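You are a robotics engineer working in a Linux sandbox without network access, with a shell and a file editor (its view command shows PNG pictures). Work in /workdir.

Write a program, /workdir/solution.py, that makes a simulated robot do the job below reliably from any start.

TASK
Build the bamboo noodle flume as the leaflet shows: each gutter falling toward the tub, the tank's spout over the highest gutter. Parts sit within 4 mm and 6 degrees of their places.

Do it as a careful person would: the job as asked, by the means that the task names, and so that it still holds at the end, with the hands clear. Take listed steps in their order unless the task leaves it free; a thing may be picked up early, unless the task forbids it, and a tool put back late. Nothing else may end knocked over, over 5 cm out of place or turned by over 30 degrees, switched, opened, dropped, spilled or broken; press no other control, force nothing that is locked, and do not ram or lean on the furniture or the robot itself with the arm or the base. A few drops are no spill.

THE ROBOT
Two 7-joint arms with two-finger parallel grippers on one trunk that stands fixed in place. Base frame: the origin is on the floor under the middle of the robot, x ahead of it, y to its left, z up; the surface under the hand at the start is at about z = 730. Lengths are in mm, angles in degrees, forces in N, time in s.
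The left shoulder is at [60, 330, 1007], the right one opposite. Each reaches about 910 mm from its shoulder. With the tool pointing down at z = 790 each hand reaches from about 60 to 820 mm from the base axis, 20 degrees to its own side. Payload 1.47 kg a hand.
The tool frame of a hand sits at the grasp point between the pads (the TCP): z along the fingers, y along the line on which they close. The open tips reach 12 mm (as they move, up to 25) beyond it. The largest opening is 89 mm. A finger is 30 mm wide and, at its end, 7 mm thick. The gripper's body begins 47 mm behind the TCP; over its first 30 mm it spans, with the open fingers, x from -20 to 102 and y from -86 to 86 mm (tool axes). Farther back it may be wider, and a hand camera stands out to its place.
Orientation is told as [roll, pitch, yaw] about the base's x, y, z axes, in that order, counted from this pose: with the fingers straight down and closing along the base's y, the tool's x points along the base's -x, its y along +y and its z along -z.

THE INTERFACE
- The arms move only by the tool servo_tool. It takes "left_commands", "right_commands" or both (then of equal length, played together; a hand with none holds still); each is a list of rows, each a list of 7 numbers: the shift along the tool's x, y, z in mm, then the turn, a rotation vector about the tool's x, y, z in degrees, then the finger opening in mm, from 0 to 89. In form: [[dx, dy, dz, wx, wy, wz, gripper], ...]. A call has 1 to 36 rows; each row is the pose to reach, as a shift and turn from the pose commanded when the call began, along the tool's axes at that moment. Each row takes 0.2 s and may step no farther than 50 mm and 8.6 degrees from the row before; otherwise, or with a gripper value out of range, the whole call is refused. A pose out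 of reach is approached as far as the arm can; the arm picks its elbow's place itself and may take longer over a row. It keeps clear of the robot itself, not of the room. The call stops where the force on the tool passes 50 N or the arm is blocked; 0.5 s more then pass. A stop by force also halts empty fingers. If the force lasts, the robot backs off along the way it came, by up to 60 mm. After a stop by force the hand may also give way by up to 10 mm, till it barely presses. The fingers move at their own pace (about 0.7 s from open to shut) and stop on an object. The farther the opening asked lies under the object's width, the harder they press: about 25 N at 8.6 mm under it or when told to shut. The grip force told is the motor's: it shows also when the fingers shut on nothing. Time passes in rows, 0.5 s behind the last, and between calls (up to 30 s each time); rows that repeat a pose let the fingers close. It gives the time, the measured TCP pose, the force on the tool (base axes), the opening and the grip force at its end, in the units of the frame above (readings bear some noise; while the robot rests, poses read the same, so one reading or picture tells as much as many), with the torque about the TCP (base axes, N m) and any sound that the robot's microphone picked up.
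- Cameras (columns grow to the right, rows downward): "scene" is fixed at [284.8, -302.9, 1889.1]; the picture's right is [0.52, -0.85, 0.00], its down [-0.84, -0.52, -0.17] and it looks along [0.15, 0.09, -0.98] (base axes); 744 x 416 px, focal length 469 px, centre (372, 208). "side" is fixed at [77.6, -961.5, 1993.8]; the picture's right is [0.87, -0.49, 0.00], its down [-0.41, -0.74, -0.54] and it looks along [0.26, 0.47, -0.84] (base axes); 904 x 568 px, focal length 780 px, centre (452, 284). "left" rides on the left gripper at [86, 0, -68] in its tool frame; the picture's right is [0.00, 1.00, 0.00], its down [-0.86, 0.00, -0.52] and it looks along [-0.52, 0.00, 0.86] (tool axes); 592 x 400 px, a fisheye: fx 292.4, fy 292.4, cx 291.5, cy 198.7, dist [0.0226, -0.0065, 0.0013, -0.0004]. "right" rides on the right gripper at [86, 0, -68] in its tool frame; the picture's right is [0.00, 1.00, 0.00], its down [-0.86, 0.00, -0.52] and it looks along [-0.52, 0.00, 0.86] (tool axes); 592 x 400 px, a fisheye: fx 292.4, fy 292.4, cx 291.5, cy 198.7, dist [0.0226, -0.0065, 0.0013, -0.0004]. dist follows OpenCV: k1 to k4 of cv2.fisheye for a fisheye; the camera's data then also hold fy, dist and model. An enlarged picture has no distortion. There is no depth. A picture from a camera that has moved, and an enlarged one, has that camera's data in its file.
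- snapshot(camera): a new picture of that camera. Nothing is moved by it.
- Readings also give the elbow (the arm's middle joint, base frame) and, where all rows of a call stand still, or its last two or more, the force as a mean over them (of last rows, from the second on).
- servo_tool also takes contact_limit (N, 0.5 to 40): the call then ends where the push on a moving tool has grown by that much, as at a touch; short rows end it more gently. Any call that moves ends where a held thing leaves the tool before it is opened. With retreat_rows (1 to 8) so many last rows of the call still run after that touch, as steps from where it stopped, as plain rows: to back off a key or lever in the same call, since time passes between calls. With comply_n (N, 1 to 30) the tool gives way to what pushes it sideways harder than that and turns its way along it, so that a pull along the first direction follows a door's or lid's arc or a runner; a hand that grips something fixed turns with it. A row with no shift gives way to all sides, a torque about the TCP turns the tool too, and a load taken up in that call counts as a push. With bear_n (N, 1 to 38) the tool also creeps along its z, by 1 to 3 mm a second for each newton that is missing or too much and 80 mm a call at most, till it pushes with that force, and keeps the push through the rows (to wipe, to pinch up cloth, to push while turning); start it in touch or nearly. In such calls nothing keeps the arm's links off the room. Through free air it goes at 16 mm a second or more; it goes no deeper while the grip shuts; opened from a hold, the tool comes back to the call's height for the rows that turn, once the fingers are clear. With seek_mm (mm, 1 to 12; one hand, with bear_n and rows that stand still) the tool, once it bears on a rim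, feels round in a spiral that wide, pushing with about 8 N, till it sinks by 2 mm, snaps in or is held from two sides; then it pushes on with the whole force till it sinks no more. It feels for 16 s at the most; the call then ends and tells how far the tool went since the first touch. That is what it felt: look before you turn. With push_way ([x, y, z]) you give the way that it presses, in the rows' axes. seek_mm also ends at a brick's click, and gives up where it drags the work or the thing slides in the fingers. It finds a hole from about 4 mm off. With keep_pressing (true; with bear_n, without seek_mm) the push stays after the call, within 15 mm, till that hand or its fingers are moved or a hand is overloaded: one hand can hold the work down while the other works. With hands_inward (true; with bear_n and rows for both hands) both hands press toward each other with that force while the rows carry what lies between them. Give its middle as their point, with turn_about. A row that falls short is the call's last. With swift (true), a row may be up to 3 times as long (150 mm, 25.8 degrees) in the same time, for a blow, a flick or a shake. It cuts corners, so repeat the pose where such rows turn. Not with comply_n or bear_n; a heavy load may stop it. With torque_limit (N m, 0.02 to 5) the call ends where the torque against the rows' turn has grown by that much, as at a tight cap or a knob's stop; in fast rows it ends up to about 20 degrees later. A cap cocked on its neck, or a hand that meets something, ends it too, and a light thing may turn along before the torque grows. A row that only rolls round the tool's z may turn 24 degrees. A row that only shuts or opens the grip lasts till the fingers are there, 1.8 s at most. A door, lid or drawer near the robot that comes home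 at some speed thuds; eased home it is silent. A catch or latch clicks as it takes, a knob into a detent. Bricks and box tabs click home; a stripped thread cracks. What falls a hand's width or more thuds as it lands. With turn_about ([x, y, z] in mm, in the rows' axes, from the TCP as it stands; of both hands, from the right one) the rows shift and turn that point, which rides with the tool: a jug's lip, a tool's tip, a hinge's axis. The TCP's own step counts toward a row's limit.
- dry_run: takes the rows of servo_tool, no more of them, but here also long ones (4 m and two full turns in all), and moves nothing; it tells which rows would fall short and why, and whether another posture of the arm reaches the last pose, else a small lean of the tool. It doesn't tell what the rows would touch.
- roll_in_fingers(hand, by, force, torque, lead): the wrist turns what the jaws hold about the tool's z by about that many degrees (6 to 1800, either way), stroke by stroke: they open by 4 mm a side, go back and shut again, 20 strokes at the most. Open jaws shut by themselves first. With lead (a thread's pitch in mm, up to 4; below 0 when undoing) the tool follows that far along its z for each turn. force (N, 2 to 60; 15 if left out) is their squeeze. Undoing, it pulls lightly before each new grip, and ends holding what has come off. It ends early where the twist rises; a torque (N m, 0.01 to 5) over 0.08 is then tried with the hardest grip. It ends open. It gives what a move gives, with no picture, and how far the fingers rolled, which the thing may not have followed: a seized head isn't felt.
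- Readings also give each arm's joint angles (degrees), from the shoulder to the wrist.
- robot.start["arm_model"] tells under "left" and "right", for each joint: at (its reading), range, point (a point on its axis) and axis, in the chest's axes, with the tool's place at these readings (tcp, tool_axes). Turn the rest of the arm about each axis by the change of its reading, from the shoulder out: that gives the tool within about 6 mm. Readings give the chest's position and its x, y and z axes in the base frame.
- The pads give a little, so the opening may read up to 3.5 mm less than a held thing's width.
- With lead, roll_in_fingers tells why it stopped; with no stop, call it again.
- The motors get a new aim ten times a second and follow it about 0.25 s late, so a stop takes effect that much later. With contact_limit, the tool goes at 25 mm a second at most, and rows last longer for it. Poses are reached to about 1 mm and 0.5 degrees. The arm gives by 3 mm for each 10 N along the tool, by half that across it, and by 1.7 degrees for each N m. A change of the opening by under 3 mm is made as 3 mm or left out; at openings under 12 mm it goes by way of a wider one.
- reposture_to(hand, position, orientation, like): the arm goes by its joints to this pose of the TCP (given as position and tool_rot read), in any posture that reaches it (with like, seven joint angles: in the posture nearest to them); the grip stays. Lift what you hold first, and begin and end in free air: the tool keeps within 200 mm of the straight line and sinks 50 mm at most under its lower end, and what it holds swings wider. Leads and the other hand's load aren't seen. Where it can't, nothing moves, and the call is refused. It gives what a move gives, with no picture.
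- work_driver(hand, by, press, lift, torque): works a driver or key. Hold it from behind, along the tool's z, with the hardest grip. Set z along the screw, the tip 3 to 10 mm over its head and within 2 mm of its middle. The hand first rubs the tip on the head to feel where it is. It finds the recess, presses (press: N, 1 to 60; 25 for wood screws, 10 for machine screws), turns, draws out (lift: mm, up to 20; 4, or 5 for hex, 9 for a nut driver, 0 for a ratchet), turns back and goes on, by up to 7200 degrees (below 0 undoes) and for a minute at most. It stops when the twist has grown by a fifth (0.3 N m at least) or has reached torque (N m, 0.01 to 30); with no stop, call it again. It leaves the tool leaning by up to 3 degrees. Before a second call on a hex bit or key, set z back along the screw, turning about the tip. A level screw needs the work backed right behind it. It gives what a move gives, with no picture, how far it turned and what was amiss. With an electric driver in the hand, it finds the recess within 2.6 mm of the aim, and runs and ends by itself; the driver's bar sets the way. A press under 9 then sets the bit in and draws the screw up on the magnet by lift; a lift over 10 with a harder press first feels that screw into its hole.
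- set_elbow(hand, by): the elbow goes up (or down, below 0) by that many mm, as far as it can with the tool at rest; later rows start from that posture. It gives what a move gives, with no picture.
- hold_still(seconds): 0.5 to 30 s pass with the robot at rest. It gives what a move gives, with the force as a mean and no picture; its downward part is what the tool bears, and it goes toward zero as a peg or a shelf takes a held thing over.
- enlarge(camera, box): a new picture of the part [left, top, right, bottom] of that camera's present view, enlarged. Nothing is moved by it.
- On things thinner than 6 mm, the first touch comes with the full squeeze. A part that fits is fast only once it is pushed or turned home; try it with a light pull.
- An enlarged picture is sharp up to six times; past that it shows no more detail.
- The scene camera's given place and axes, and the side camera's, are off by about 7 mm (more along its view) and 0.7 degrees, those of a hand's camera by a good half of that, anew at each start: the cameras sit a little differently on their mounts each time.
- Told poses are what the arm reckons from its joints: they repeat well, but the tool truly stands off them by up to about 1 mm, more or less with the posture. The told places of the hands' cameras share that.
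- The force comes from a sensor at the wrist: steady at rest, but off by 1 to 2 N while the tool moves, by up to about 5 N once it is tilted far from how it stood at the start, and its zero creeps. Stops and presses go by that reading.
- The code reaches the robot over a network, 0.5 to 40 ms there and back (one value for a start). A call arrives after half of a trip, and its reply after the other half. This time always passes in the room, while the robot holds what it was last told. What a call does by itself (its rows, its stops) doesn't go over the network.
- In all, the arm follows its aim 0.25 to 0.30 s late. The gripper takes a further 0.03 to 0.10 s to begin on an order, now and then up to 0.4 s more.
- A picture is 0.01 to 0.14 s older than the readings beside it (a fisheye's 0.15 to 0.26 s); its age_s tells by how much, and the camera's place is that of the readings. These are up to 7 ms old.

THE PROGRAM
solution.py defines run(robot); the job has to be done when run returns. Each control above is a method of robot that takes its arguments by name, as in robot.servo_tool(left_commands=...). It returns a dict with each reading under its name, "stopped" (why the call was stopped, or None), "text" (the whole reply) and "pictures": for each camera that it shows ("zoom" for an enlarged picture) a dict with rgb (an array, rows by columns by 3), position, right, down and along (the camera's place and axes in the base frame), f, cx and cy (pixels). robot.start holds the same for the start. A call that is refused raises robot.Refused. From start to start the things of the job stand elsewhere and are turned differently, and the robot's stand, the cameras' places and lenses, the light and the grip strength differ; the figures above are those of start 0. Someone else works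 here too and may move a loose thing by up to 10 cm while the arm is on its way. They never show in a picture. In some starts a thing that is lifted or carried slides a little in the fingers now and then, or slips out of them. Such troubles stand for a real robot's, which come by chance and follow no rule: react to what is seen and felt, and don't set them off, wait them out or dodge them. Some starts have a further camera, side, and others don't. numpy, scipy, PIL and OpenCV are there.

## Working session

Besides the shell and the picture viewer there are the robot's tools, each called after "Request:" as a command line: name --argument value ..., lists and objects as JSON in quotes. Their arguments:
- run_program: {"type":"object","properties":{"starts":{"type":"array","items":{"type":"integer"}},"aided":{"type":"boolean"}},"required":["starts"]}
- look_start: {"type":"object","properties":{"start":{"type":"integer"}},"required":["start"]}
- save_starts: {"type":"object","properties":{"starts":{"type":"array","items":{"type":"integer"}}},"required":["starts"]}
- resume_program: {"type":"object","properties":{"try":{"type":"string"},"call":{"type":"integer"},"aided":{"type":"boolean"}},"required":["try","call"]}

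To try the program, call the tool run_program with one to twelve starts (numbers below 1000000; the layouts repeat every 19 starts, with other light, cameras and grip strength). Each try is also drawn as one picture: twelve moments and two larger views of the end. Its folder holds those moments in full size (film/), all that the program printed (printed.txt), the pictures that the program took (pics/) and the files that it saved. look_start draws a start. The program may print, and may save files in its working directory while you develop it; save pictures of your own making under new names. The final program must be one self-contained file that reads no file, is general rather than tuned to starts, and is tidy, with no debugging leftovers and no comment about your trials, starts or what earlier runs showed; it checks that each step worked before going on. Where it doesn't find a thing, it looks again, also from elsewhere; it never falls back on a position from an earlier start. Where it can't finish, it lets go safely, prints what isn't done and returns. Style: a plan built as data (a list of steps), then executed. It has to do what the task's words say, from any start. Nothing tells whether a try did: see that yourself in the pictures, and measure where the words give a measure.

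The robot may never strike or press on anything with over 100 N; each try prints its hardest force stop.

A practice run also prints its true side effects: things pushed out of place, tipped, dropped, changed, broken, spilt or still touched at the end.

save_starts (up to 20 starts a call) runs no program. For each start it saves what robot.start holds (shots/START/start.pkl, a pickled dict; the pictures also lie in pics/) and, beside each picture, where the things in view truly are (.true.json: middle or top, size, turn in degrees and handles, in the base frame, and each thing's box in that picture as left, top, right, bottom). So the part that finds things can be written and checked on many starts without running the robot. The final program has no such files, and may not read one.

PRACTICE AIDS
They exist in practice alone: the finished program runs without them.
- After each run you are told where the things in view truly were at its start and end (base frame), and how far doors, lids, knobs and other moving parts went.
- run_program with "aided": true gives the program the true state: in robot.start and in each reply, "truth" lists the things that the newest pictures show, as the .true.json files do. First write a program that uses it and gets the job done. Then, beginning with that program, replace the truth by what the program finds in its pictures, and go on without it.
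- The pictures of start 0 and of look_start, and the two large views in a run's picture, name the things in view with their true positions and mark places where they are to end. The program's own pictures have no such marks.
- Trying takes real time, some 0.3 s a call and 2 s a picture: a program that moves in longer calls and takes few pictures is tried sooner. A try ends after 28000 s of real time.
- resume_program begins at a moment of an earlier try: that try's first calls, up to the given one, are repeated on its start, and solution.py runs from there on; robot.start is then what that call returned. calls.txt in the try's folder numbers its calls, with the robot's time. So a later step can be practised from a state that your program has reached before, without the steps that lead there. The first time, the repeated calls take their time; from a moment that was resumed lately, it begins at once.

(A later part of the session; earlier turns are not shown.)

View /workdir/runs/002_start0/pics/001_zoom.png

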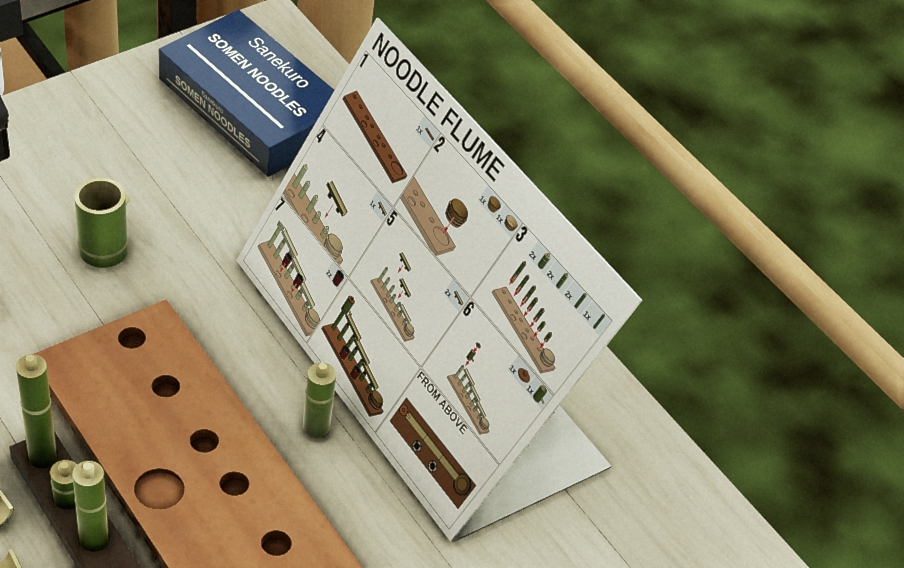

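View /workdir/runs/002_start0/pics/005_zoom.png

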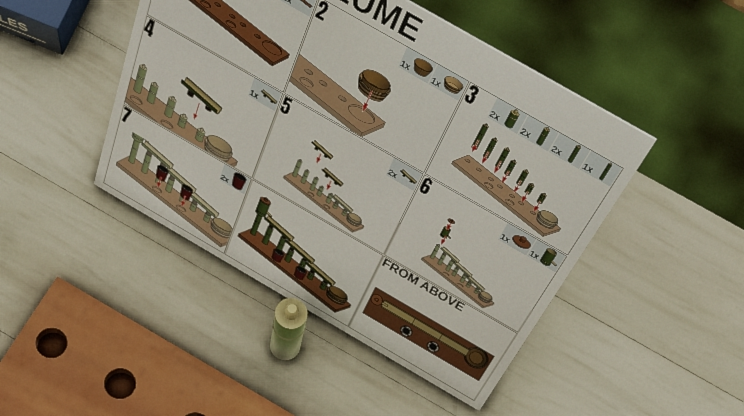

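View /workdir/runs/002_start0/pics/006_zoom.png

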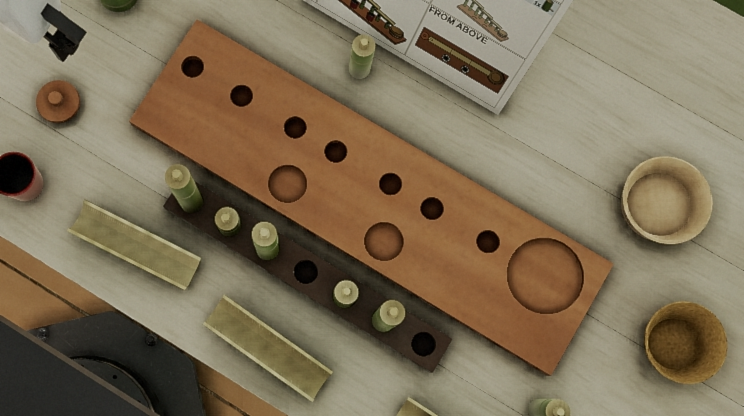

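View /workdir/runs/002_start0/film.png

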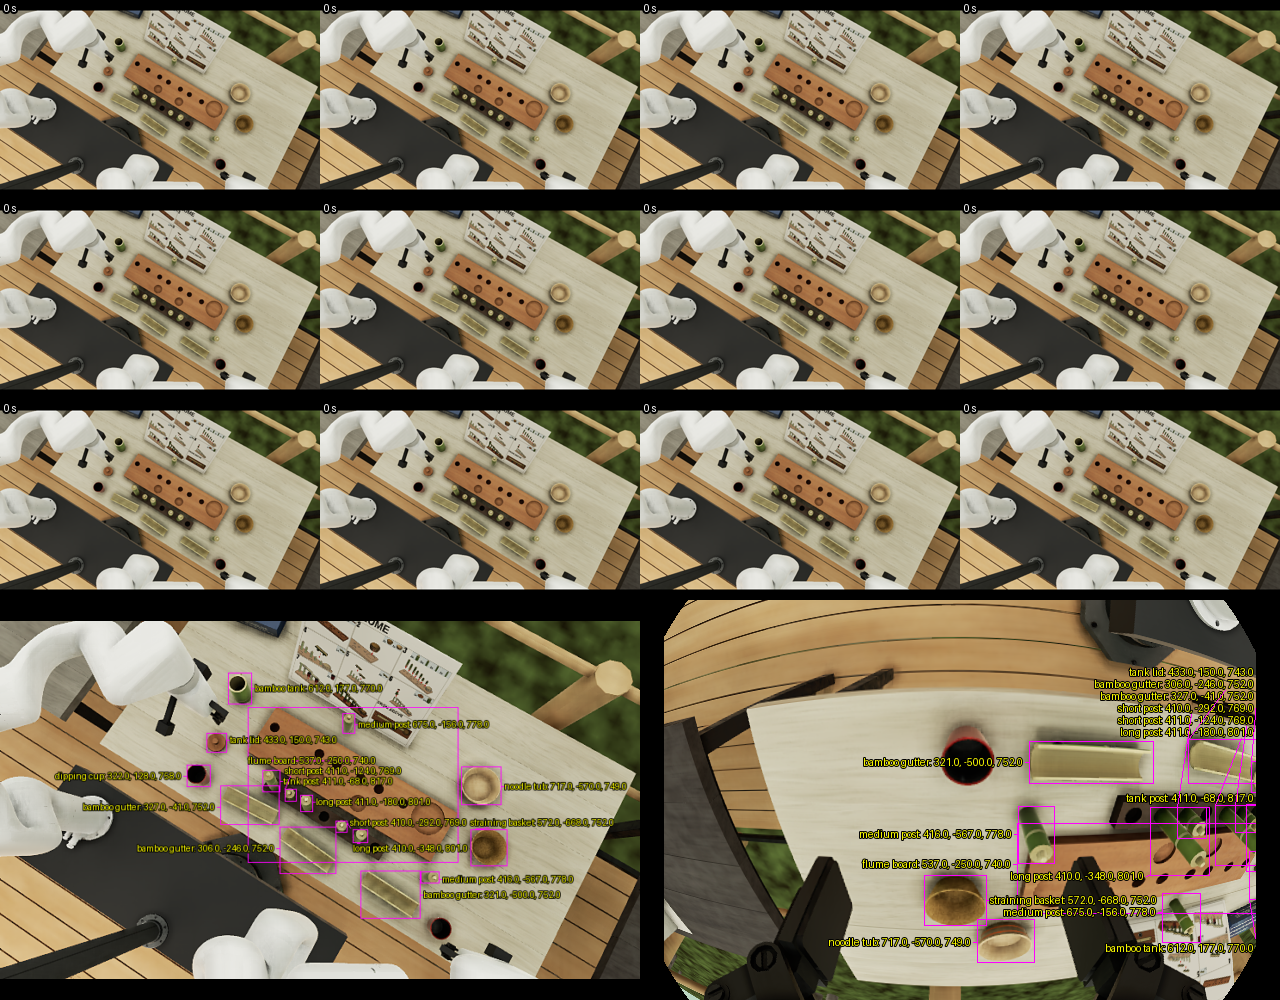

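```bash
cd /workdir; mkdir -p w; cat > w/mont.py <<'E'
import sys,glob
from PIL import Image,ImageDraw
def mont(files,out,cols=2,scale=1.0,labels=None):
    ims=[Image.open(f).convert('RGB') for f in files]
    ims=[i.resize((int(i.width*scale),int(i.height*scale)),Image.LANCZOS) for i in ims]
    w=max(i.width for i in ims);h=max(i.height for i in ims)
    rows=(len(ims)+cols-1)//cols
    M=Image.new('RGB',(w*cols,h*rows))
    for k,i in enumerate(ims):
        M.paste(i,((k%cols)*w,(k//cols)*h))
        ImageDraw.Draw(M).text(((k%cols)*w+3,(k//cols)*h+3),labels[k] if labels else files[k][-40:],fill=(255,255,0))
    M.save(out)
if __name__=='__main__':
    mont(sys.argv[4:],sys.argv[1],int(sys.argv[2]),float(sys.argv[3]))
E
python3 w/mont.py w/m1.png 2 1 shots/{1,2,3,4,5,6}/pics/000_scene.png
python3 w/mont.py w/m2.png 2 1 shots/{7,8,9,10,11,12}/pics/000_scene.png
python3 w/mont.py w/m3.png 2 1 shots/{13,14,15,16,17,18}/pics/000_scene.png
python3 - <<'E'
import json,pickle
for s in range(19):
    d=pickle.load(open(f'shots/{s}/start.pkl','rb'))
    th={}
    for c in ['scene','side','left','right']:
        try:
            for t in json.load(open(f'shots/{s}/pics/000_{c}.true.json'))['things']:
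                th[(t['name'],tuple(t['centre']))]=t
        except Exception as e: print(e)
    print('==',s,d['left_position'],d['left_tool_rot'],d['right_position'],d['right_tool_rot'],d['chest position'],list(d['pictures']))
    print('; '.join(f"{t['name']} {[int(v) for v in t['centre']]} {int(t['yaw'])}" for k,t in sorted(th.items())))
E
```

```text
== 0 [448.7, 112.7, 1019.9] [0.0, 0.0, 0.0] [275.9, -667.5, 998.2] [0.0, -0.1, 0.0] [-0.1, -0.1, 1007.1] ['scene', 'right', 'left', 'side']
bamboo gutter [306, -246, 752] -94; bamboo gutter [321, -500, 752] 89; bamboo gutter [327, -41, 752] -85; bamboo tank [612, 177, 770] 35; dipping cup [322, 128, 758] -92; flume board [537, -250, 740] -90; long post [410, -348, 801] -90; long post [411, -180, 801] -90; medium post [416, -567, 778] 160; medium post [675, -156, 778] -139; noodle tub [717, -570, 749] -180; short post [410, -292, 769] -90; short post [411, -124, 769] -90; straining basket [572, -668, 752] 74; tank lid [433, 150, 743] -123; tank post [411, -68, 817] -90
== 1 [447.2, 119.2, 1019.4] [0.0, 0.0, 0.0] [514.4, -364.5, 977.3] [0.0, 0.1, 0.0] [0.2, 0.0, 1007.0] ['scene', 'right', 'left', 'side']
bamboo gutter [400, -410, 752] -96; bamboo gutter [407, -207, 752] -70; bamboo gutter [424, -19, 752] -78; bamboo tank [721, 193, 770] -90; dipping cup [452, 154, 758] 23; flume board [637, -200, 740] -90; long post [506, -164, 801] -89; long post [510, -332, 801] -89; medium post [507, -220, 785] -89; medium post [754, -211, 778] -160; noodle tub [688, -651, 749] 92; short post [504, -108, 769] -89; short post [508, -276, 769] -89; straining basket [566, -622, 752] -88; tank lid [592, 242, 743] -116; tank post [503, -52, 817] -89
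== 2 [371.9, 123.1, 1070.8] [0.0, 0.0, 0.0] [470.7, -307.5, 1009.2] [0.0, 0.0, 0.0] [0.0, -0.1, 1006.9] ['scene', 'right', 'left', 'side']
bamboo gutter [416, 25, 752] 80; bamboo gutter [425, -397, 752] -90; bamboo gutter [435, -197, 752] -89; bamboo tank [858, 161, 770] -70; dipping cup [559, 151, 758] -97; flume board [637, -200, 740] -90; long post [500, -312, 801] -90; long post [500, -144, 801] -90; medium post [371, -194, 778] -83; medium post [420, -524, 778] 34; noodle tub [787, -648, 749] 52; short post [366, -272, 762] -119; short post [368, -116, 762] 40; straining basket [512, -586, 752] 83; tank lid [496, 292, 743] -137; tank post [500, -32, 817] -90
== 3 [462.9, 14.5, 984.7] [0.0, 0.0, 0.0] [458.8, -423.6, 1070.1] [0.0, 0.0, -0.1] [0.1, -0.1, 1007.2] ['scene', 'right', 'left', 'side']
bamboo gutter [295, -510, 752] -93; bamboo gutter [310, -303, 752] -103; bamboo gutter [325, -101, 752] -89; bamboo tank [585, 118, 770] -55; dipping cup [400, -49, 758] 91; flume board [538, -316, 740] -90; long post [405, -407, 801] -91; long post [407, -239, 801] -91; medium post [320, 20, 778] 157; medium post [404, -463, 785] -91; noodle tub [714, -714, 749] 119; short post [313, 113, 762] -2; short post [658, -196, 762] -174; straining basket [433, -795, 752] -64; tank lid [407, 78, 743] -173; tank post [409, -128, 817] -91
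== 4 [376.5, 106.9, 1063.8] [0.0, 0.0, -0.1] [413.1, -208.7, 1047.9] [-0.1, -0.1, 0.0] [-0.0, -0.0, 1006.9] ['scene', 'right', 'left', 'side']
bamboo gutter [461, 89, 752] 94; bamboo gutter [468, -111, 752] -77; bamboo gutter [474, -326, 752] -93; bamboo tank [628, 223, 770] 75; dipping cup [558, 109, 758] -97; flume board [687, -150, 740] -90; long post [550, -262, 801] -90; long post [550, -94, 801] -90; medium post [472, -482, 778] 77; medium post [544, -382, 778] -127; noodle tub [817, -555, 749] 79; short post [550, -38, 769] -90; short post [798, -96, 762] 179; straining basket [619, -626, 752] 1; tank lid [528, 268, 743] 80; tank post [550, 18, 817] -90
== 5 [379.3, 98.2, 1077.4] [0.0, 0.0, 0.0] [412.9, -209.8, 1079.3] [0.0, -0.1, -0.1] [-0.0, -0.1, 1007.0] ['scene', 'right', 'left', 'side']
bamboo gutter [298, -22, 752] -87; bamboo gutter [313, -475, 752] -88; bamboo gutter [344, -225, 752] -91; bamboo tank [597, 197, 770] -12; dipping cup [375, 63, 758] 70; flume board [537, -250, 740] -90; long post [409, -174, 801] -89; long post [410, -342, 801] -89; medium post [409, -230, 785] -89; medium post [536, -750, 778] 100; noodle tub [721, -657, 749] 158; short post [501, 109, 762] -154; short post [654, -336, 762] 61; straining basket [421, -707, 752] 146; tank lid [442, 203, 743] 61; tank post [408, -63, 817] -89
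== 6 [415.2, 204.3, 1076.5] [0.0, 0.0, 0.0] [440.5, -139.7, 1061.5] [0.0, 0.0, 0.1] [0.1, -0.0, 1007.2] ['scene', 'right', 'left', 'side']
bamboo gutter [409, -486, 752] -87; bamboo gutter [416, -142, 752] -98; bamboo gutter [427, 186, 752] -94; bamboo tank [701, 216, 770] -83; dipping cup [641, 373, 758] 114; flume board [637, -150, 740] -90; long post [494, -266, 801] -92; long post [501, -98, 801] -92; medium post [491, -322, 785] -92; medium post [770, -157, 778] -15; noodle tub [745, -609, 749] -31; short post [412, -361, 762] 82; short post [546, 203, 762] -54; straining basket [574, -593, 752] -107; tank lid [513, 130, 743] 178; tank post [506, 14, 817] -92
== 7 [458.4, 63.1, 990.1] [0.0, 0.0, 0.0] [436.7, -365.3, 1030.2] [0.0, -0.1, 0.0] [-0.2, -0.0, 1007.1] ['scene', 'right', 'left', 'side']
bamboo gutter [402, -290, 752] -98; bamboo gutter [410, -472, 752] -79; bamboo gutter [434, -101, 752] -90; bamboo tank [574, 189, 770] 85; dipping cup [728, 131, 758] -82; flume board [637, -300, 740] -90; long post [510, -404, 801] -91; long post [513, -236, 801] -91; medium post [508, -578, 778] -24; medium post [572, -680, 778] -148; noodle tub [730, -699, 749] 165; short post [509, -50, 762] 142; short post [770, -461, 762] -55; straining basket [542, -789, 752] -1; tank lid [513, 83, 743] -38; tank post [515, -124, 817] -91
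== 8 [443.3, 227.0, 999.8] [0.0, 0.0, 0.0] [553.0, -305.7, 1007.1] [0.0, -0.1, -0.1] [-0.1, 0.0, 1007.1] ['scene', 'right', 'left', 'side']
bamboo gutter [347, -343, 752] -93; bamboo gutter [353, 51, 752] -94; bamboo gutter [359, -163, 752] -96; bamboo tank [703, 284, 770] 85; dipping cup [513, 211, 758] 108; flume board [587, -150, 740] -90; long post [447, -80, 801] -89; long post [451, -248, 801] -89; medium post [448, -136, 785] -89; medium post [452, -304, 785] -89; noodle tub [815, -527, 749] -65; short post [449, -192, 769] -89; short post [728, 66, 762] 128; straining basket [400, -584, 752] -112; tank lid [382, 221, 743] 61; tank post [444, 32, 817] -89
== 9 [374.9, 111.8, 1065.6] [-0.1, 0.1, 0.1] [407.1, -219.4, 1079.5] [0.1, 0.0, 0.0] [-0.0, -0.2, 1006.9] ['scene', 'right', 'left', 'side']
bamboo gutter [317, -206, 752] -90; bamboo gutter [319, 48, 752] -88; bamboo gutter [320, -394, 752] -90; bamboo tank [654, 259, 770] -80; dipping cup [509, 174, 758] 162; flume board [522, -223, 740] -90; long post [400, -312, 801] -90; long post [400, -144, 801] -90; medium post [347, -72, 778] -166; medium post [391, -439, 778] 116; noodle tub [575, -652, 749] 85; short post [382, 162, 762] 23; short post [400, -256, 769] -90; straining basket [439, -629, 752] 77; tank lid [543, 313, 743] -8; tank post [400, -32, 817] -90
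== 10 [451.7, 101.9, 1013.3] [0.1, -0.1, 0.0] [274.2, -668.3, 1044.6] [0.0, 0.0, 0.0] [-0.1, -0.1, 1007.0] ['scene', 'right', 'left', 'side']
bamboo gutter [306, -620, 752] -99; bamboo gutter [320, -355, 752] -88; bamboo gutter [347, -32, 752] -13; bamboo tank [504, 72, 770] -147; dipping cup [354, 54, 758] -99; flume board [529, -311, 740] -89; long post [390, -396, 801] -91; long post [392, -228, 801] -91; medium post [391, -284, 785] -91; medium post [727, -496, 778] -150; noodle tub [564, -771, 749] -134; short post [398, 144, 762] -115; short post [668, -485, 762] 174; straining basket [406, -687, 752] -89; tank lid [537, 194, 743] -41; tank post [394, -116, 817] -91
== 11 [435.8, 157.8, 996.3] [0.0, 0.0, 0.0] [554.2, -329.5, 1026.2] [0.0, -0.1, -0.1] [-0.1, -0.1, 1007.1] ['scene', 'right', 'left', 'side']
bamboo gutter [305, -439, 752] 84; bamboo gutter [311, 4, 752] -76; bamboo gutter [340, -219, 752] -91; bamboo tank [718, 153, 770] 29; dipping cup [547, 173, 758] -28; flume board [537, -200, 740] -90; long post [407, -245, 801] -91; long post [409, -77, 801] -91; medium post [269, -227, 778] -22; medium post [406, -301, 785] -91; noodle tub [725, -572, 749] -137; short post [407, -189, 769] -91; short post [713, 23, 762] -177; straining basket [387, -609, 752] -105; tank lid [419, 220, 743] 54; tank post [410, 35, 817] -91
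== 12 [541.7, 342.2, 1020.7] [0.0, -0.1, 0.0] [431.0, -170.3, 1074.2] [0.0, 0.0, -0.2] [-0.1, -0.1, 1007.0] ['scene', 'right', 'left', 'side']
bamboo gutter [453, 78, 752] -90; bamboo gutter [470, -294, 752] -90; bamboo gutter [470, -99, 752] -90; bamboo tank [753, 401, 770] -170; dipping cup [545, 292, 758] 48; flume board [684, -118, 740] 88; long post [536, -185, 801] -91; long post [539, -17, 801] -91; medium post [474, -474, 778] -99; medium post [538, -73, 785] -91; noodle tub [796, -541, 749] 58; short post [419, -262, 762] 78; short post [555, 165, 762] -34; straining basket [626, -559, 752] 151; tank lid [761, 294, 743] -166; tank post [541, 95, 817] -91
== 13 [437.9, 150.4, 1067.6] [0.1, 0.0, -0.1] [474.8, -242.9, 977.1] [0.0, 0.0, 0.0] [-0.1, 0.0, 1007.2] ['scene', 'right', 'left', 'side']
bamboo gutter [439, -440, 752] -90; bamboo gutter [448, -44, 752] -94; bamboo gutter [464, -227, 752] -103; bamboo tank [485, 171, 770] 166; dipping cup [538, -1, 758] -45; flume board [690, -234, 740] -90; long post [561, -210, 801] -89; long post [563, -378, 801] -89; medium post [564, -434, 785] -89; medium post [823, -223, 778] -83; noodle tub [768, -670, 749] -176; short post [562, -322, 769] -89; short post [688, 133, 762] -7; straining basket [568, -628, 752] 67; tank lid [603, 169, 743] 172; tank post [559, -98, 817] -89
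== 14 [415.4, 201.9, 1029.4] [0.0, 0.0, -0.1] [571.0, -187.7, 975.1] [0.2, 0.0, 0.0] [-0.0, 0.0, 1006.8] ['scene', 'right', 'left', 'side']
bamboo gutter [354, -342, 752] -89; bamboo gutter [363, -75, 752] -100; bamboo gutter [367, 152, 752] -89; bamboo tank [525, 338, 770] 90; dipping cup [448, 211, 758] -93; flume board [588, -94, 740] -90; long post [453, -10, 801] -87; long post [462, -178, 801] -87; medium post [443, -604, 778] 49; medium post [710, 76, 778] 144; noodle tub [818, -524, 749] 60; short post [450, 46, 769] -87; short post [459, -122, 769] -87; straining basket [623, -527, 752] 176; tank lid [544, 436, 743] 113; tank post [447, 102, 817] -87
== 15 [453.0, 95.6, 1018.2] [-0.1, 0.0, 0.1] [421.7, -275.3, 1046.8] [0.1, 0.0, -0.1] [0.2, 0.0, 1006.8] ['scene', 'right', 'left', 'side']
bamboo gutter [411, -529, 752] -93; bamboo gutter [417, -114, 752] -86; bamboo gutter [435, -318, 752] -91; bamboo tank [716, 119, 770] 124; dipping cup [417, 58, 758] 179; flume board [637, -300, 740] -90; long post [502, -404, 801] -92; long post [509, -236, 801] -92; medium post [371, -346, 778] 88; medium post [745, -299, 778] -88; noodle tub [629, -702, 749] 148; short post [505, -348, 769] -92; short post [635, 124, 762] 64; straining basket [445, -757, 752] 17; tank lid [517, 54, 743] -107; tank post [514, -124, 817] -92
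== 16 [514.8, 203.1, 982.0] [0.0, 0.1, 0.0] [429.3, -172.2, 1033.5] [0.0, 0.0, 0.0] [0.2, -0.0, 1007.1] ['scene', 'right', 'left', 'side']
bamboo gutter [349, -156, 752] -93; bamboo gutter [360, -371, 752] -93; bamboo gutter [369, 41, 752] -90; bamboo tank [658, 262, 770] -55; dipping cup [518, 226, 758] 149; flume board [587, -150, 740] -90; long post [435, -276, 801] -93; long post [444, -108, 801] -93; medium post [433, -332, 785] -93; medium post [466, 96, 778] -7; noodle tub [670, -646, 749] -174; short post [446, -52, 769] -93; short post [702, -307, 762] 24; straining basket [476, -577, 752] 125; tank lid [426, 219, 743] -60; tank post [449, 4, 817] -93
== 17 [548.4, 82.9, 1048.1] [0.0, 0.0, 0.0] [394.1, -241.6, 1068.8] [0.1, 0.2, 0.2] [-0.1, -0.2, 1007.2] ['scene', 'right', 'left', 'side']
bamboo gutter [308, -398, 752] -99; bamboo gutter [333, -203, 752] 88; bamboo gutter [333, 3, 752] 94; bamboo tank [683, 178, 770] -91; dipping cup [340, 139, 758] 102; flume board [530, -241, 740] -89; long post [400, -362, 801] -90; long post [400, -194, 801] -90; medium post [400, -250, 785] -90; medium post [647, -543, 778] -114; noodle tub [676, -638, 749] 93; short post [400, -306, 769] -90; short post [652, -173, 762] 91; straining basket [477, -648, 752] -177; tank lid [531, 145, 743] -178; tank post [400, -82, 817] -90
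== 18 [428.8, 175.3, 1004.9] [0.1, 0.0, 0.2] [491.5, -191.3, 973.3] [0.0, 0.0, 0.0] [-0.1, -0.3, 1007.0] ['scene', 'right', 'left', 'side']
bamboo gutter [301, -423, 752] -83; bamboo gutter [311, -8, 752] -89; bamboo gutter [320, -199, 752] -90; bamboo tank [469, 244, 770] 115; dipping cup [353, 254, 758] 19; flume board [546, -143, 740] -87; long post [399, -325, 801] -90; long post [399, -157, 801] -90; medium post [398, -381, 785] -90; medium post [399, -213, 785] -90; noodle tub [684, -614, 749] 133; short post [252, -255, 762] 119; short post [383, 180, 762] 31; straining basket [468, -622, 752] -122; tank lid [398, 87, 743] -85; tank post [400, -45, 817] -90
```

View /workdir/w/m1.png

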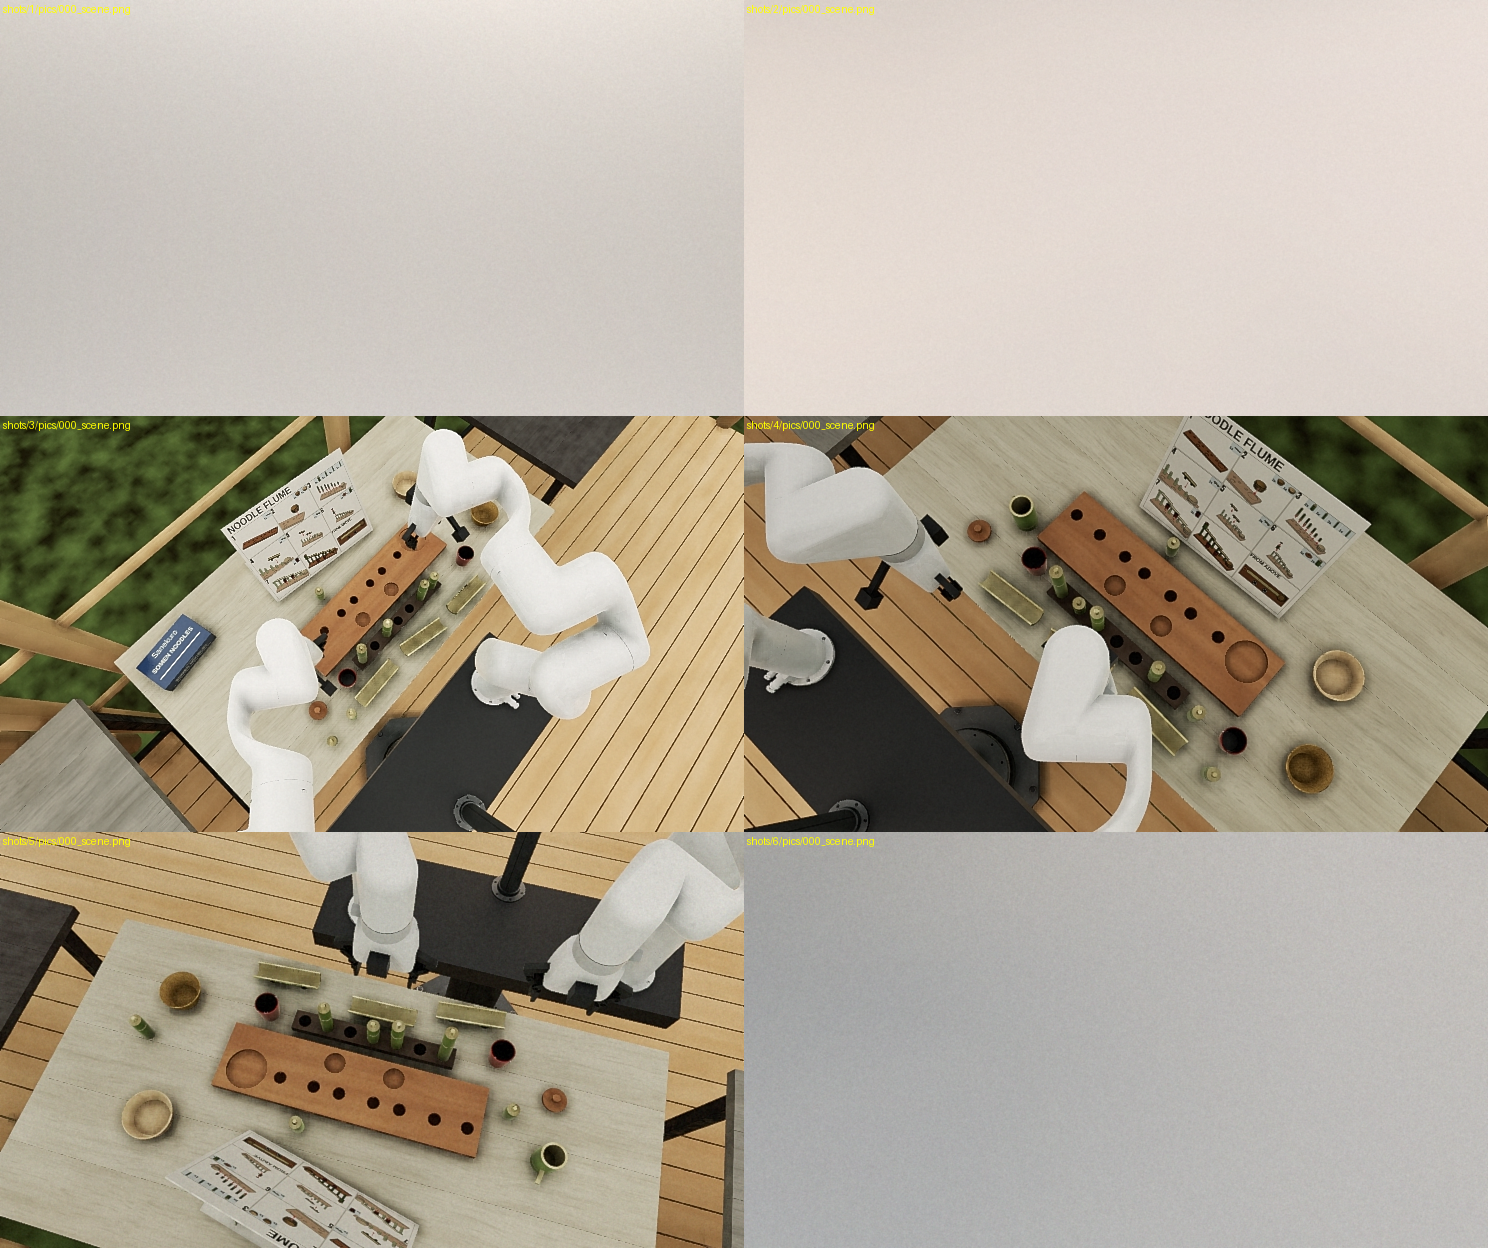

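View /workdir/w/m2.png

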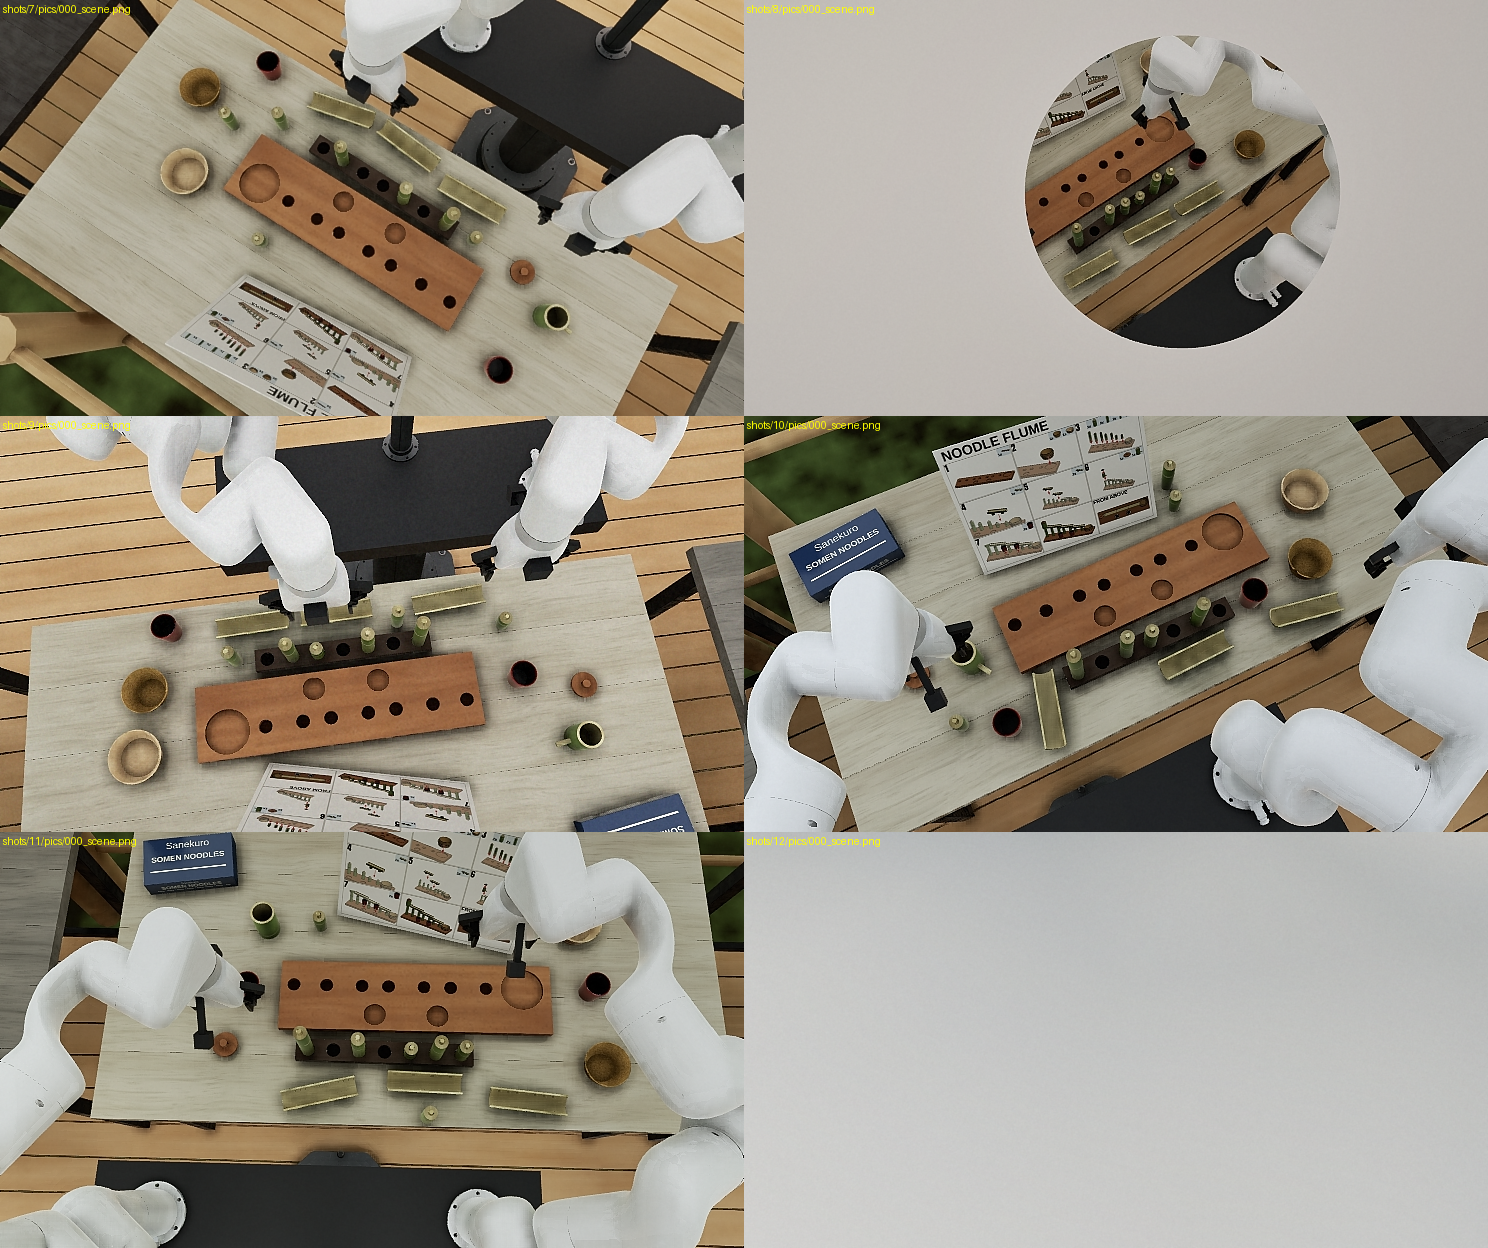

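View /workdir/w/m3.png

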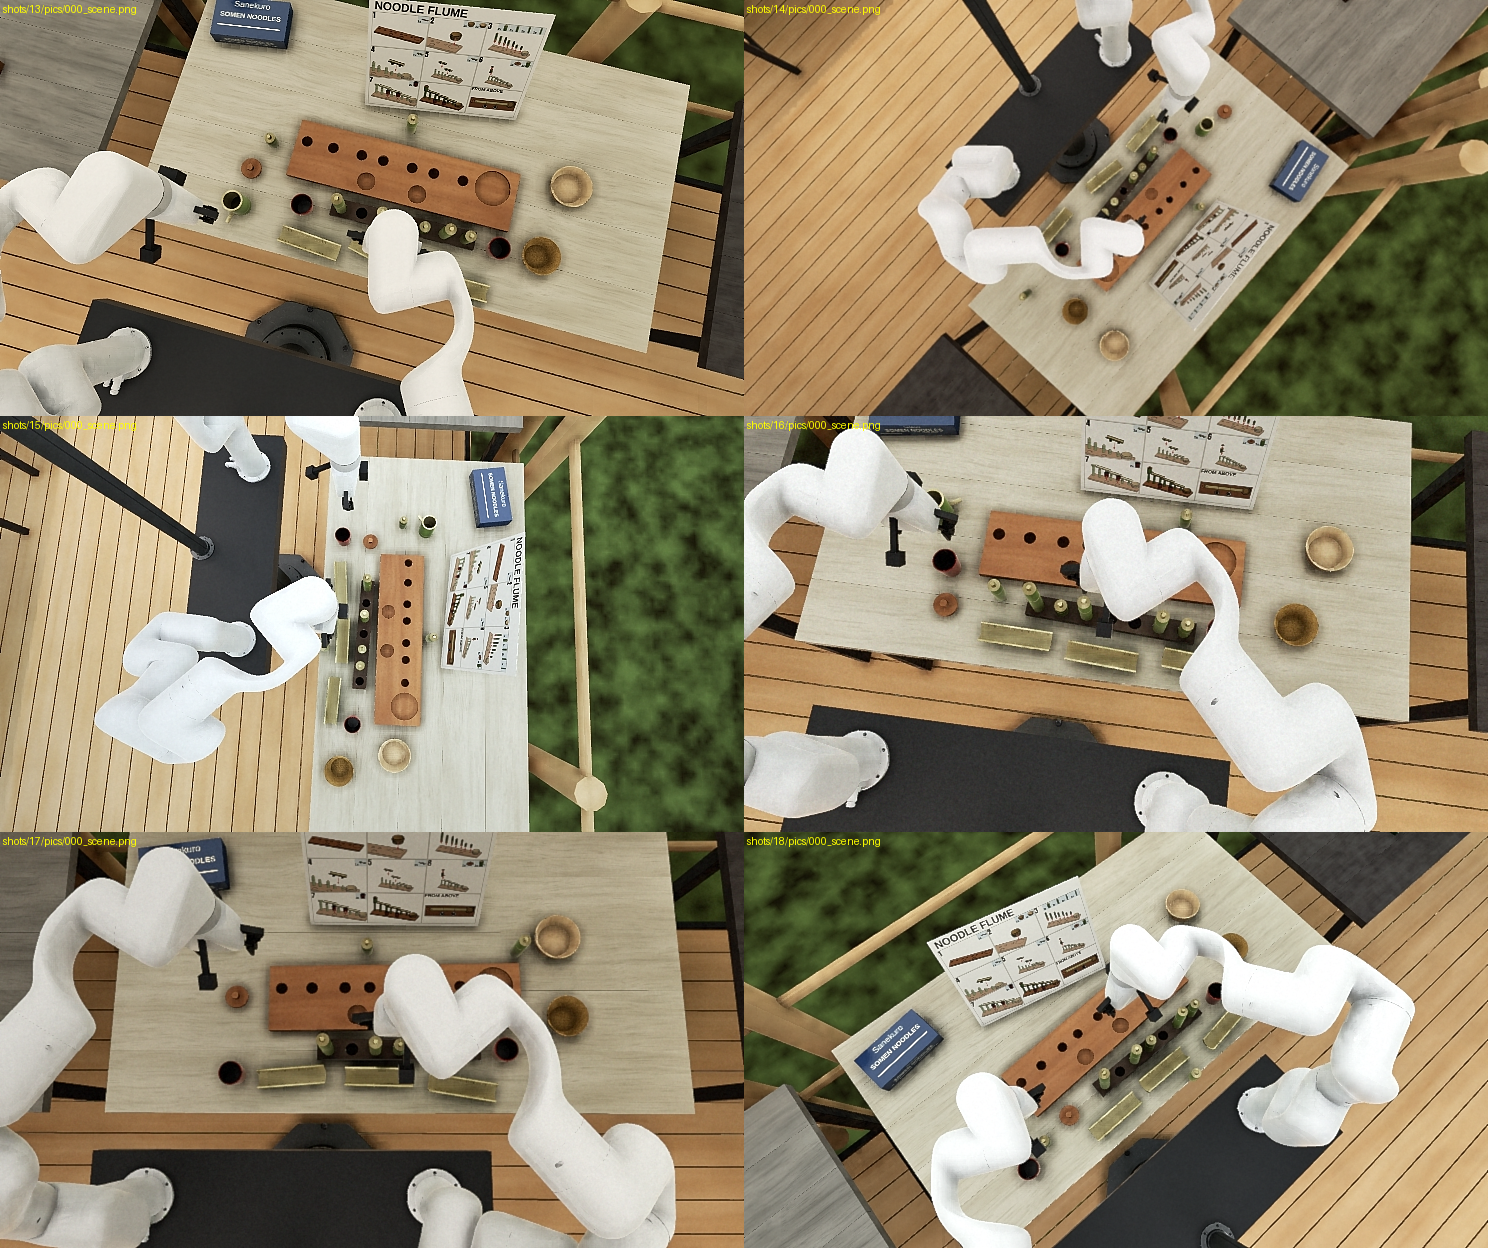

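```bash
cd /workdir; python3 w/mont.py w/m1.png 3 0.55 shots/{1,2,6,8,12,3}/pics/000_side.png
python3 w/mont.py w/m2.png 3 0.85 shots/{1,2,6,8,12,3,10,14,17}/pics/000_right.png
python3 - <<'E'
import json,pickle
for s in range(19):
    d=pickle.load(open(f'shots/{s}/start.pkl','rb'))
    p=d['pictures']
    print(s,[ (c,p[c]['rgb'].shape[:2],round(p[c]['f'],1),p[c]['cx'],p[c]['cy']) for c in ('left','right')],p['left']['dist'],p['scene']['position'],d['left_joint angles'],d['right_joint angles'])
print(p['left'].keys())
E
```

```text
0 [('left', (400, 592), 292.4, 291.5, 198.7), ('right', (400, 592), 292.4, 291.5, 198.7)] [ 0.0226 -0.0065  0.0013 -0.0004] [ 284.8 -302.9 1889.1] [31.9, -6.2, -2.6, 115.0, -0.3, 71.3, -150.5] [-88.1, -16.4, 27.8, 126.6, 8.2, 68.1, 115.6]
1 [('left', (400, 592), 292.4, 291.5, 198.7), ('right', (400, 592), 292.4, 291.5, 198.7)] [ 0.0226 -0.0065  0.0013 -0.0004] [ 151.4 -369.7 2241.8] [40.9, -7.3, -11.6, 116.1, -1.5, 71.1, -150.2] [87.3, -31.1, -79.0, 116.7, -32.1, 72.8, -159.3]
2 [('left', (400, 592), 292.4, 291.5, 198.7), ('right', (400, 592), 292.4, 291.5, 198.7)] [ 0.0226 -0.0065  0.0013 -0.0004] [ 146.7  155.  2256.6] [61.0, -22.3, -22.3, 120.1, -8.4, 80.8, -138.4] [71.9, -27.2, -58.3, 122.2, -23.9, 74.3, -156.5]
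3 [('left', (400, 592), 292.4, 291.5, 198.7), ('right', (400, 592), 292.4, 291.5, 198.7)] [ 0.0226 -0.0065  0.0013 -0.0004] [ 230.4   24.3 1857.9] [24.3, 7.6, 14.7, 105.1, -2.1, 67.6, -140.4] [-65.8, -19.9, 44.2, 113.7, 13.9, 81.1, 154.4]
4 [('left', (400, 592), 292.4, 291.5, 198.7), ('right', (400, 592), 292.4, 291.5, 198.7)] [ 0.0226 -0.0065  0.0013 -0.0004] [ 362.8 -311.8 1894.8] [44.4, -18.0, -7.8, 119.1, -2.5, 78.8, -142.6] [79.7, -33.5, -46.8, 122.9, -24.1, 82.2, -138.4]
5 [('left', (400, 592), 292.4, 291.5, 198.7), ('right', (400, 592), 292.4, 291.5, 198.7)] [ 0.0226 -0.0065  0.0013 -0.0004] [ 841.  -110.6 1869.1] [43.2, -16.5, -6.1, 115.6, -1.7, 80.8, -142.4] [80.7, -33.4, -45.8, 117.8, -23.3, 87.2, -138.6]
6 [('left', (400, 592), 292.4, 291.5, 198.7), ('right', (400, 592), 292.4, 291.5, 198.7)] [ 0.0226 -0.0065  0.0013 -0.0004] [  36.9 -353.1 2269. ] [37.7, -20.6, -14.9, 118.7, -5.2, 81.2, -155.5] [83.4, -17.1, -49.3, 112.2, -13.1, 79.4, -142.2]
7 [('left', (400, 592), 292.4, 291.5, 198.7), ('right', (400, 592), 292.4, 291.5, 198.7)] [ 0.0226 -0.0065  0.0013 -0.0004] [ 756.9 -160.8 1884. ] [28.8, 1.1, 5.1, 111.8, -0.1, 67.1, -146.1] [-57.6, -28.3, 42.8, 125.4, 19.3, 76.8, 157.0]
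8 [('left', (400, 592), 292.4, 291.5, 198.7), ('right', (400, 592), 292.4, 291.5, 198.7)] [ 0.0226 -0.0065  0.0013 -0.0004] [  64.9  207.5 2191. ] [78.4, -28.2, -53.9, 126.1, -23.5, 72.8, -144.7] [107.6, -35.4, -86.0, 104.4, -35.9, 80.6, -150.7]
9 [('left', (400, 592), 292.4, 291.5, 198.7), ('right', (400, 592), 292.4, 291.5, 198.7)] [ 0.0226 -0.0065  0.0013 -0.0004] [ 690.8 -162.2 1923.6] [60.7, -20.3, -21.7, 119.4, -7.4, 79.6, -138.3] [79.3, -35.4, -44.7, 119.0, -24.0, 88.0, -138.7]
10 [('left', (400, 592), 292.4, 291.5, 198.7), ('right', (400, 592), 292.4, 291.5, 198.7)] [ 0.0226 -0.0065  0.0013 -0.0004] [ 109.1  -70.  1891.6] [28.9, -4.7, 1.3, 114.5, 0.0, 70.2, -149.8] [-67.3, -15.5, 8.5, 120.0, 2.3, 75.3, 120.3]
11 [('left', (400, 592), 292.4, 291.5, 198.7), ('right', (400, 592), 292.4, 291.5, 198.7)] [ 0.0226 -0.0065  0.0013 -0.0004] [ 140.  -115.4 1898.1] [39.4, -12.2, -13.6, 124.7, -3.1, 67.2, -152.8] [105.0, -33.8, -85.6, 101.8, -34.1, 82.6, -154.7]
12 [('left', (400, 592), 292.4, 291.5, 198.7), ('right', (400, 592), 292.4, 291.5, 198.7)] [ 0.0226 -0.0065  0.0013 -0.0004] [ 183.    66.5 2281.3] [101.4, -41.2, -79.5, 104.6, -40.5, 85.7, -151.1] [84.2, -24.7, -49.0, 113.8, -18.5, 83.4, -139.7]
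13 [('left', (400, 592), 292.4, 291.5, 198.7), ('right', (400, 592), 292.4, 291.5, 198.7)] [ 0.0226 -0.0065  0.0013 -0.0004] [ 407.5 -239.2 1901.1] [40.2, -12.2, -13.1, 112.9, -2.8, 79.0, -152.1] [79.8, -20.5, -61.4, 124.3, -19.6, 67.0, -152.1]
14 [('left', (400, 592), 292.4, 291.5, 198.7), ('right', (400, 592), 292.4, 291.5, 198.7)] [ 0.0226 -0.0065  0.0013 -0.0004] [ 537.9 -179.  2019.4] [38.3, -20.4, -15.9, 126.2, -5.7, 73.5, -155.1] [-48.8, 42.2, 85.8, 98.9, -42.6, 80.5, -135.9]
15 [('left', (400, 592), 292.4, 291.5, 198.7), ('right', (400, 592), 292.4, 291.5, 198.7)] [ 0.0226 -0.0065  0.0013 -0.0004] [ 529.6 -388.4 1886.5] [27.6, -3.9, 3.1, 112.9, 0.3, 71.0, -149.3] [84.8, -47.3, -52.8, 122.9, -35.8, 90.2, -137.1]
16 [('left', (400, 592), 292.4, 291.5, 198.7), ('right', (400, 592), 292.4, 291.5, 198.7)] [ 0.0226 -0.0065  0.0013 -0.0004] [ 162.4 -205.3 1933.1] [9.6, 0.0, 6.0, 114.5, 0.0, 65.6, -164.4] [82.3, -25.0, -49.5, 120.8, -19.3, 76.8, -139.8]
17 [('left', (400, 592), 292.4, 291.5, 198.7), ('right', (400, 592), 292.4, 291.5, 198.7)] [ 0.0226 -0.0065  0.0013 -0.0004] [ 231.  -195.2 1919.3] [5.6, 14.9, 25.1, 86.4, -6.4, 80.1, -148.9] [76.1, -40.1, -43.1, 123.4, -25.9, 88.4, -138.9]
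18 [('left', (400, 592), 292.4, 291.5, 198.7), ('right', (400, 592), 292.4, 291.5, 198.7)] [ 0.0226 -0.0065  0.0013 -0.0004] [ 225.7   90.1 1915.8] [38.7, -15.1, -14.4, 125.9, -4.1, 68.9, -153.6] [16.8, -3.2, 1.0, 119.5, 0.1, 63.8, -162.3]
dict_keys(['position', 'right', 'down', 'along', 'f', 'cx', 'cy', 'fy', 'dist', 'model', 'age_s', 'rgb'])
```

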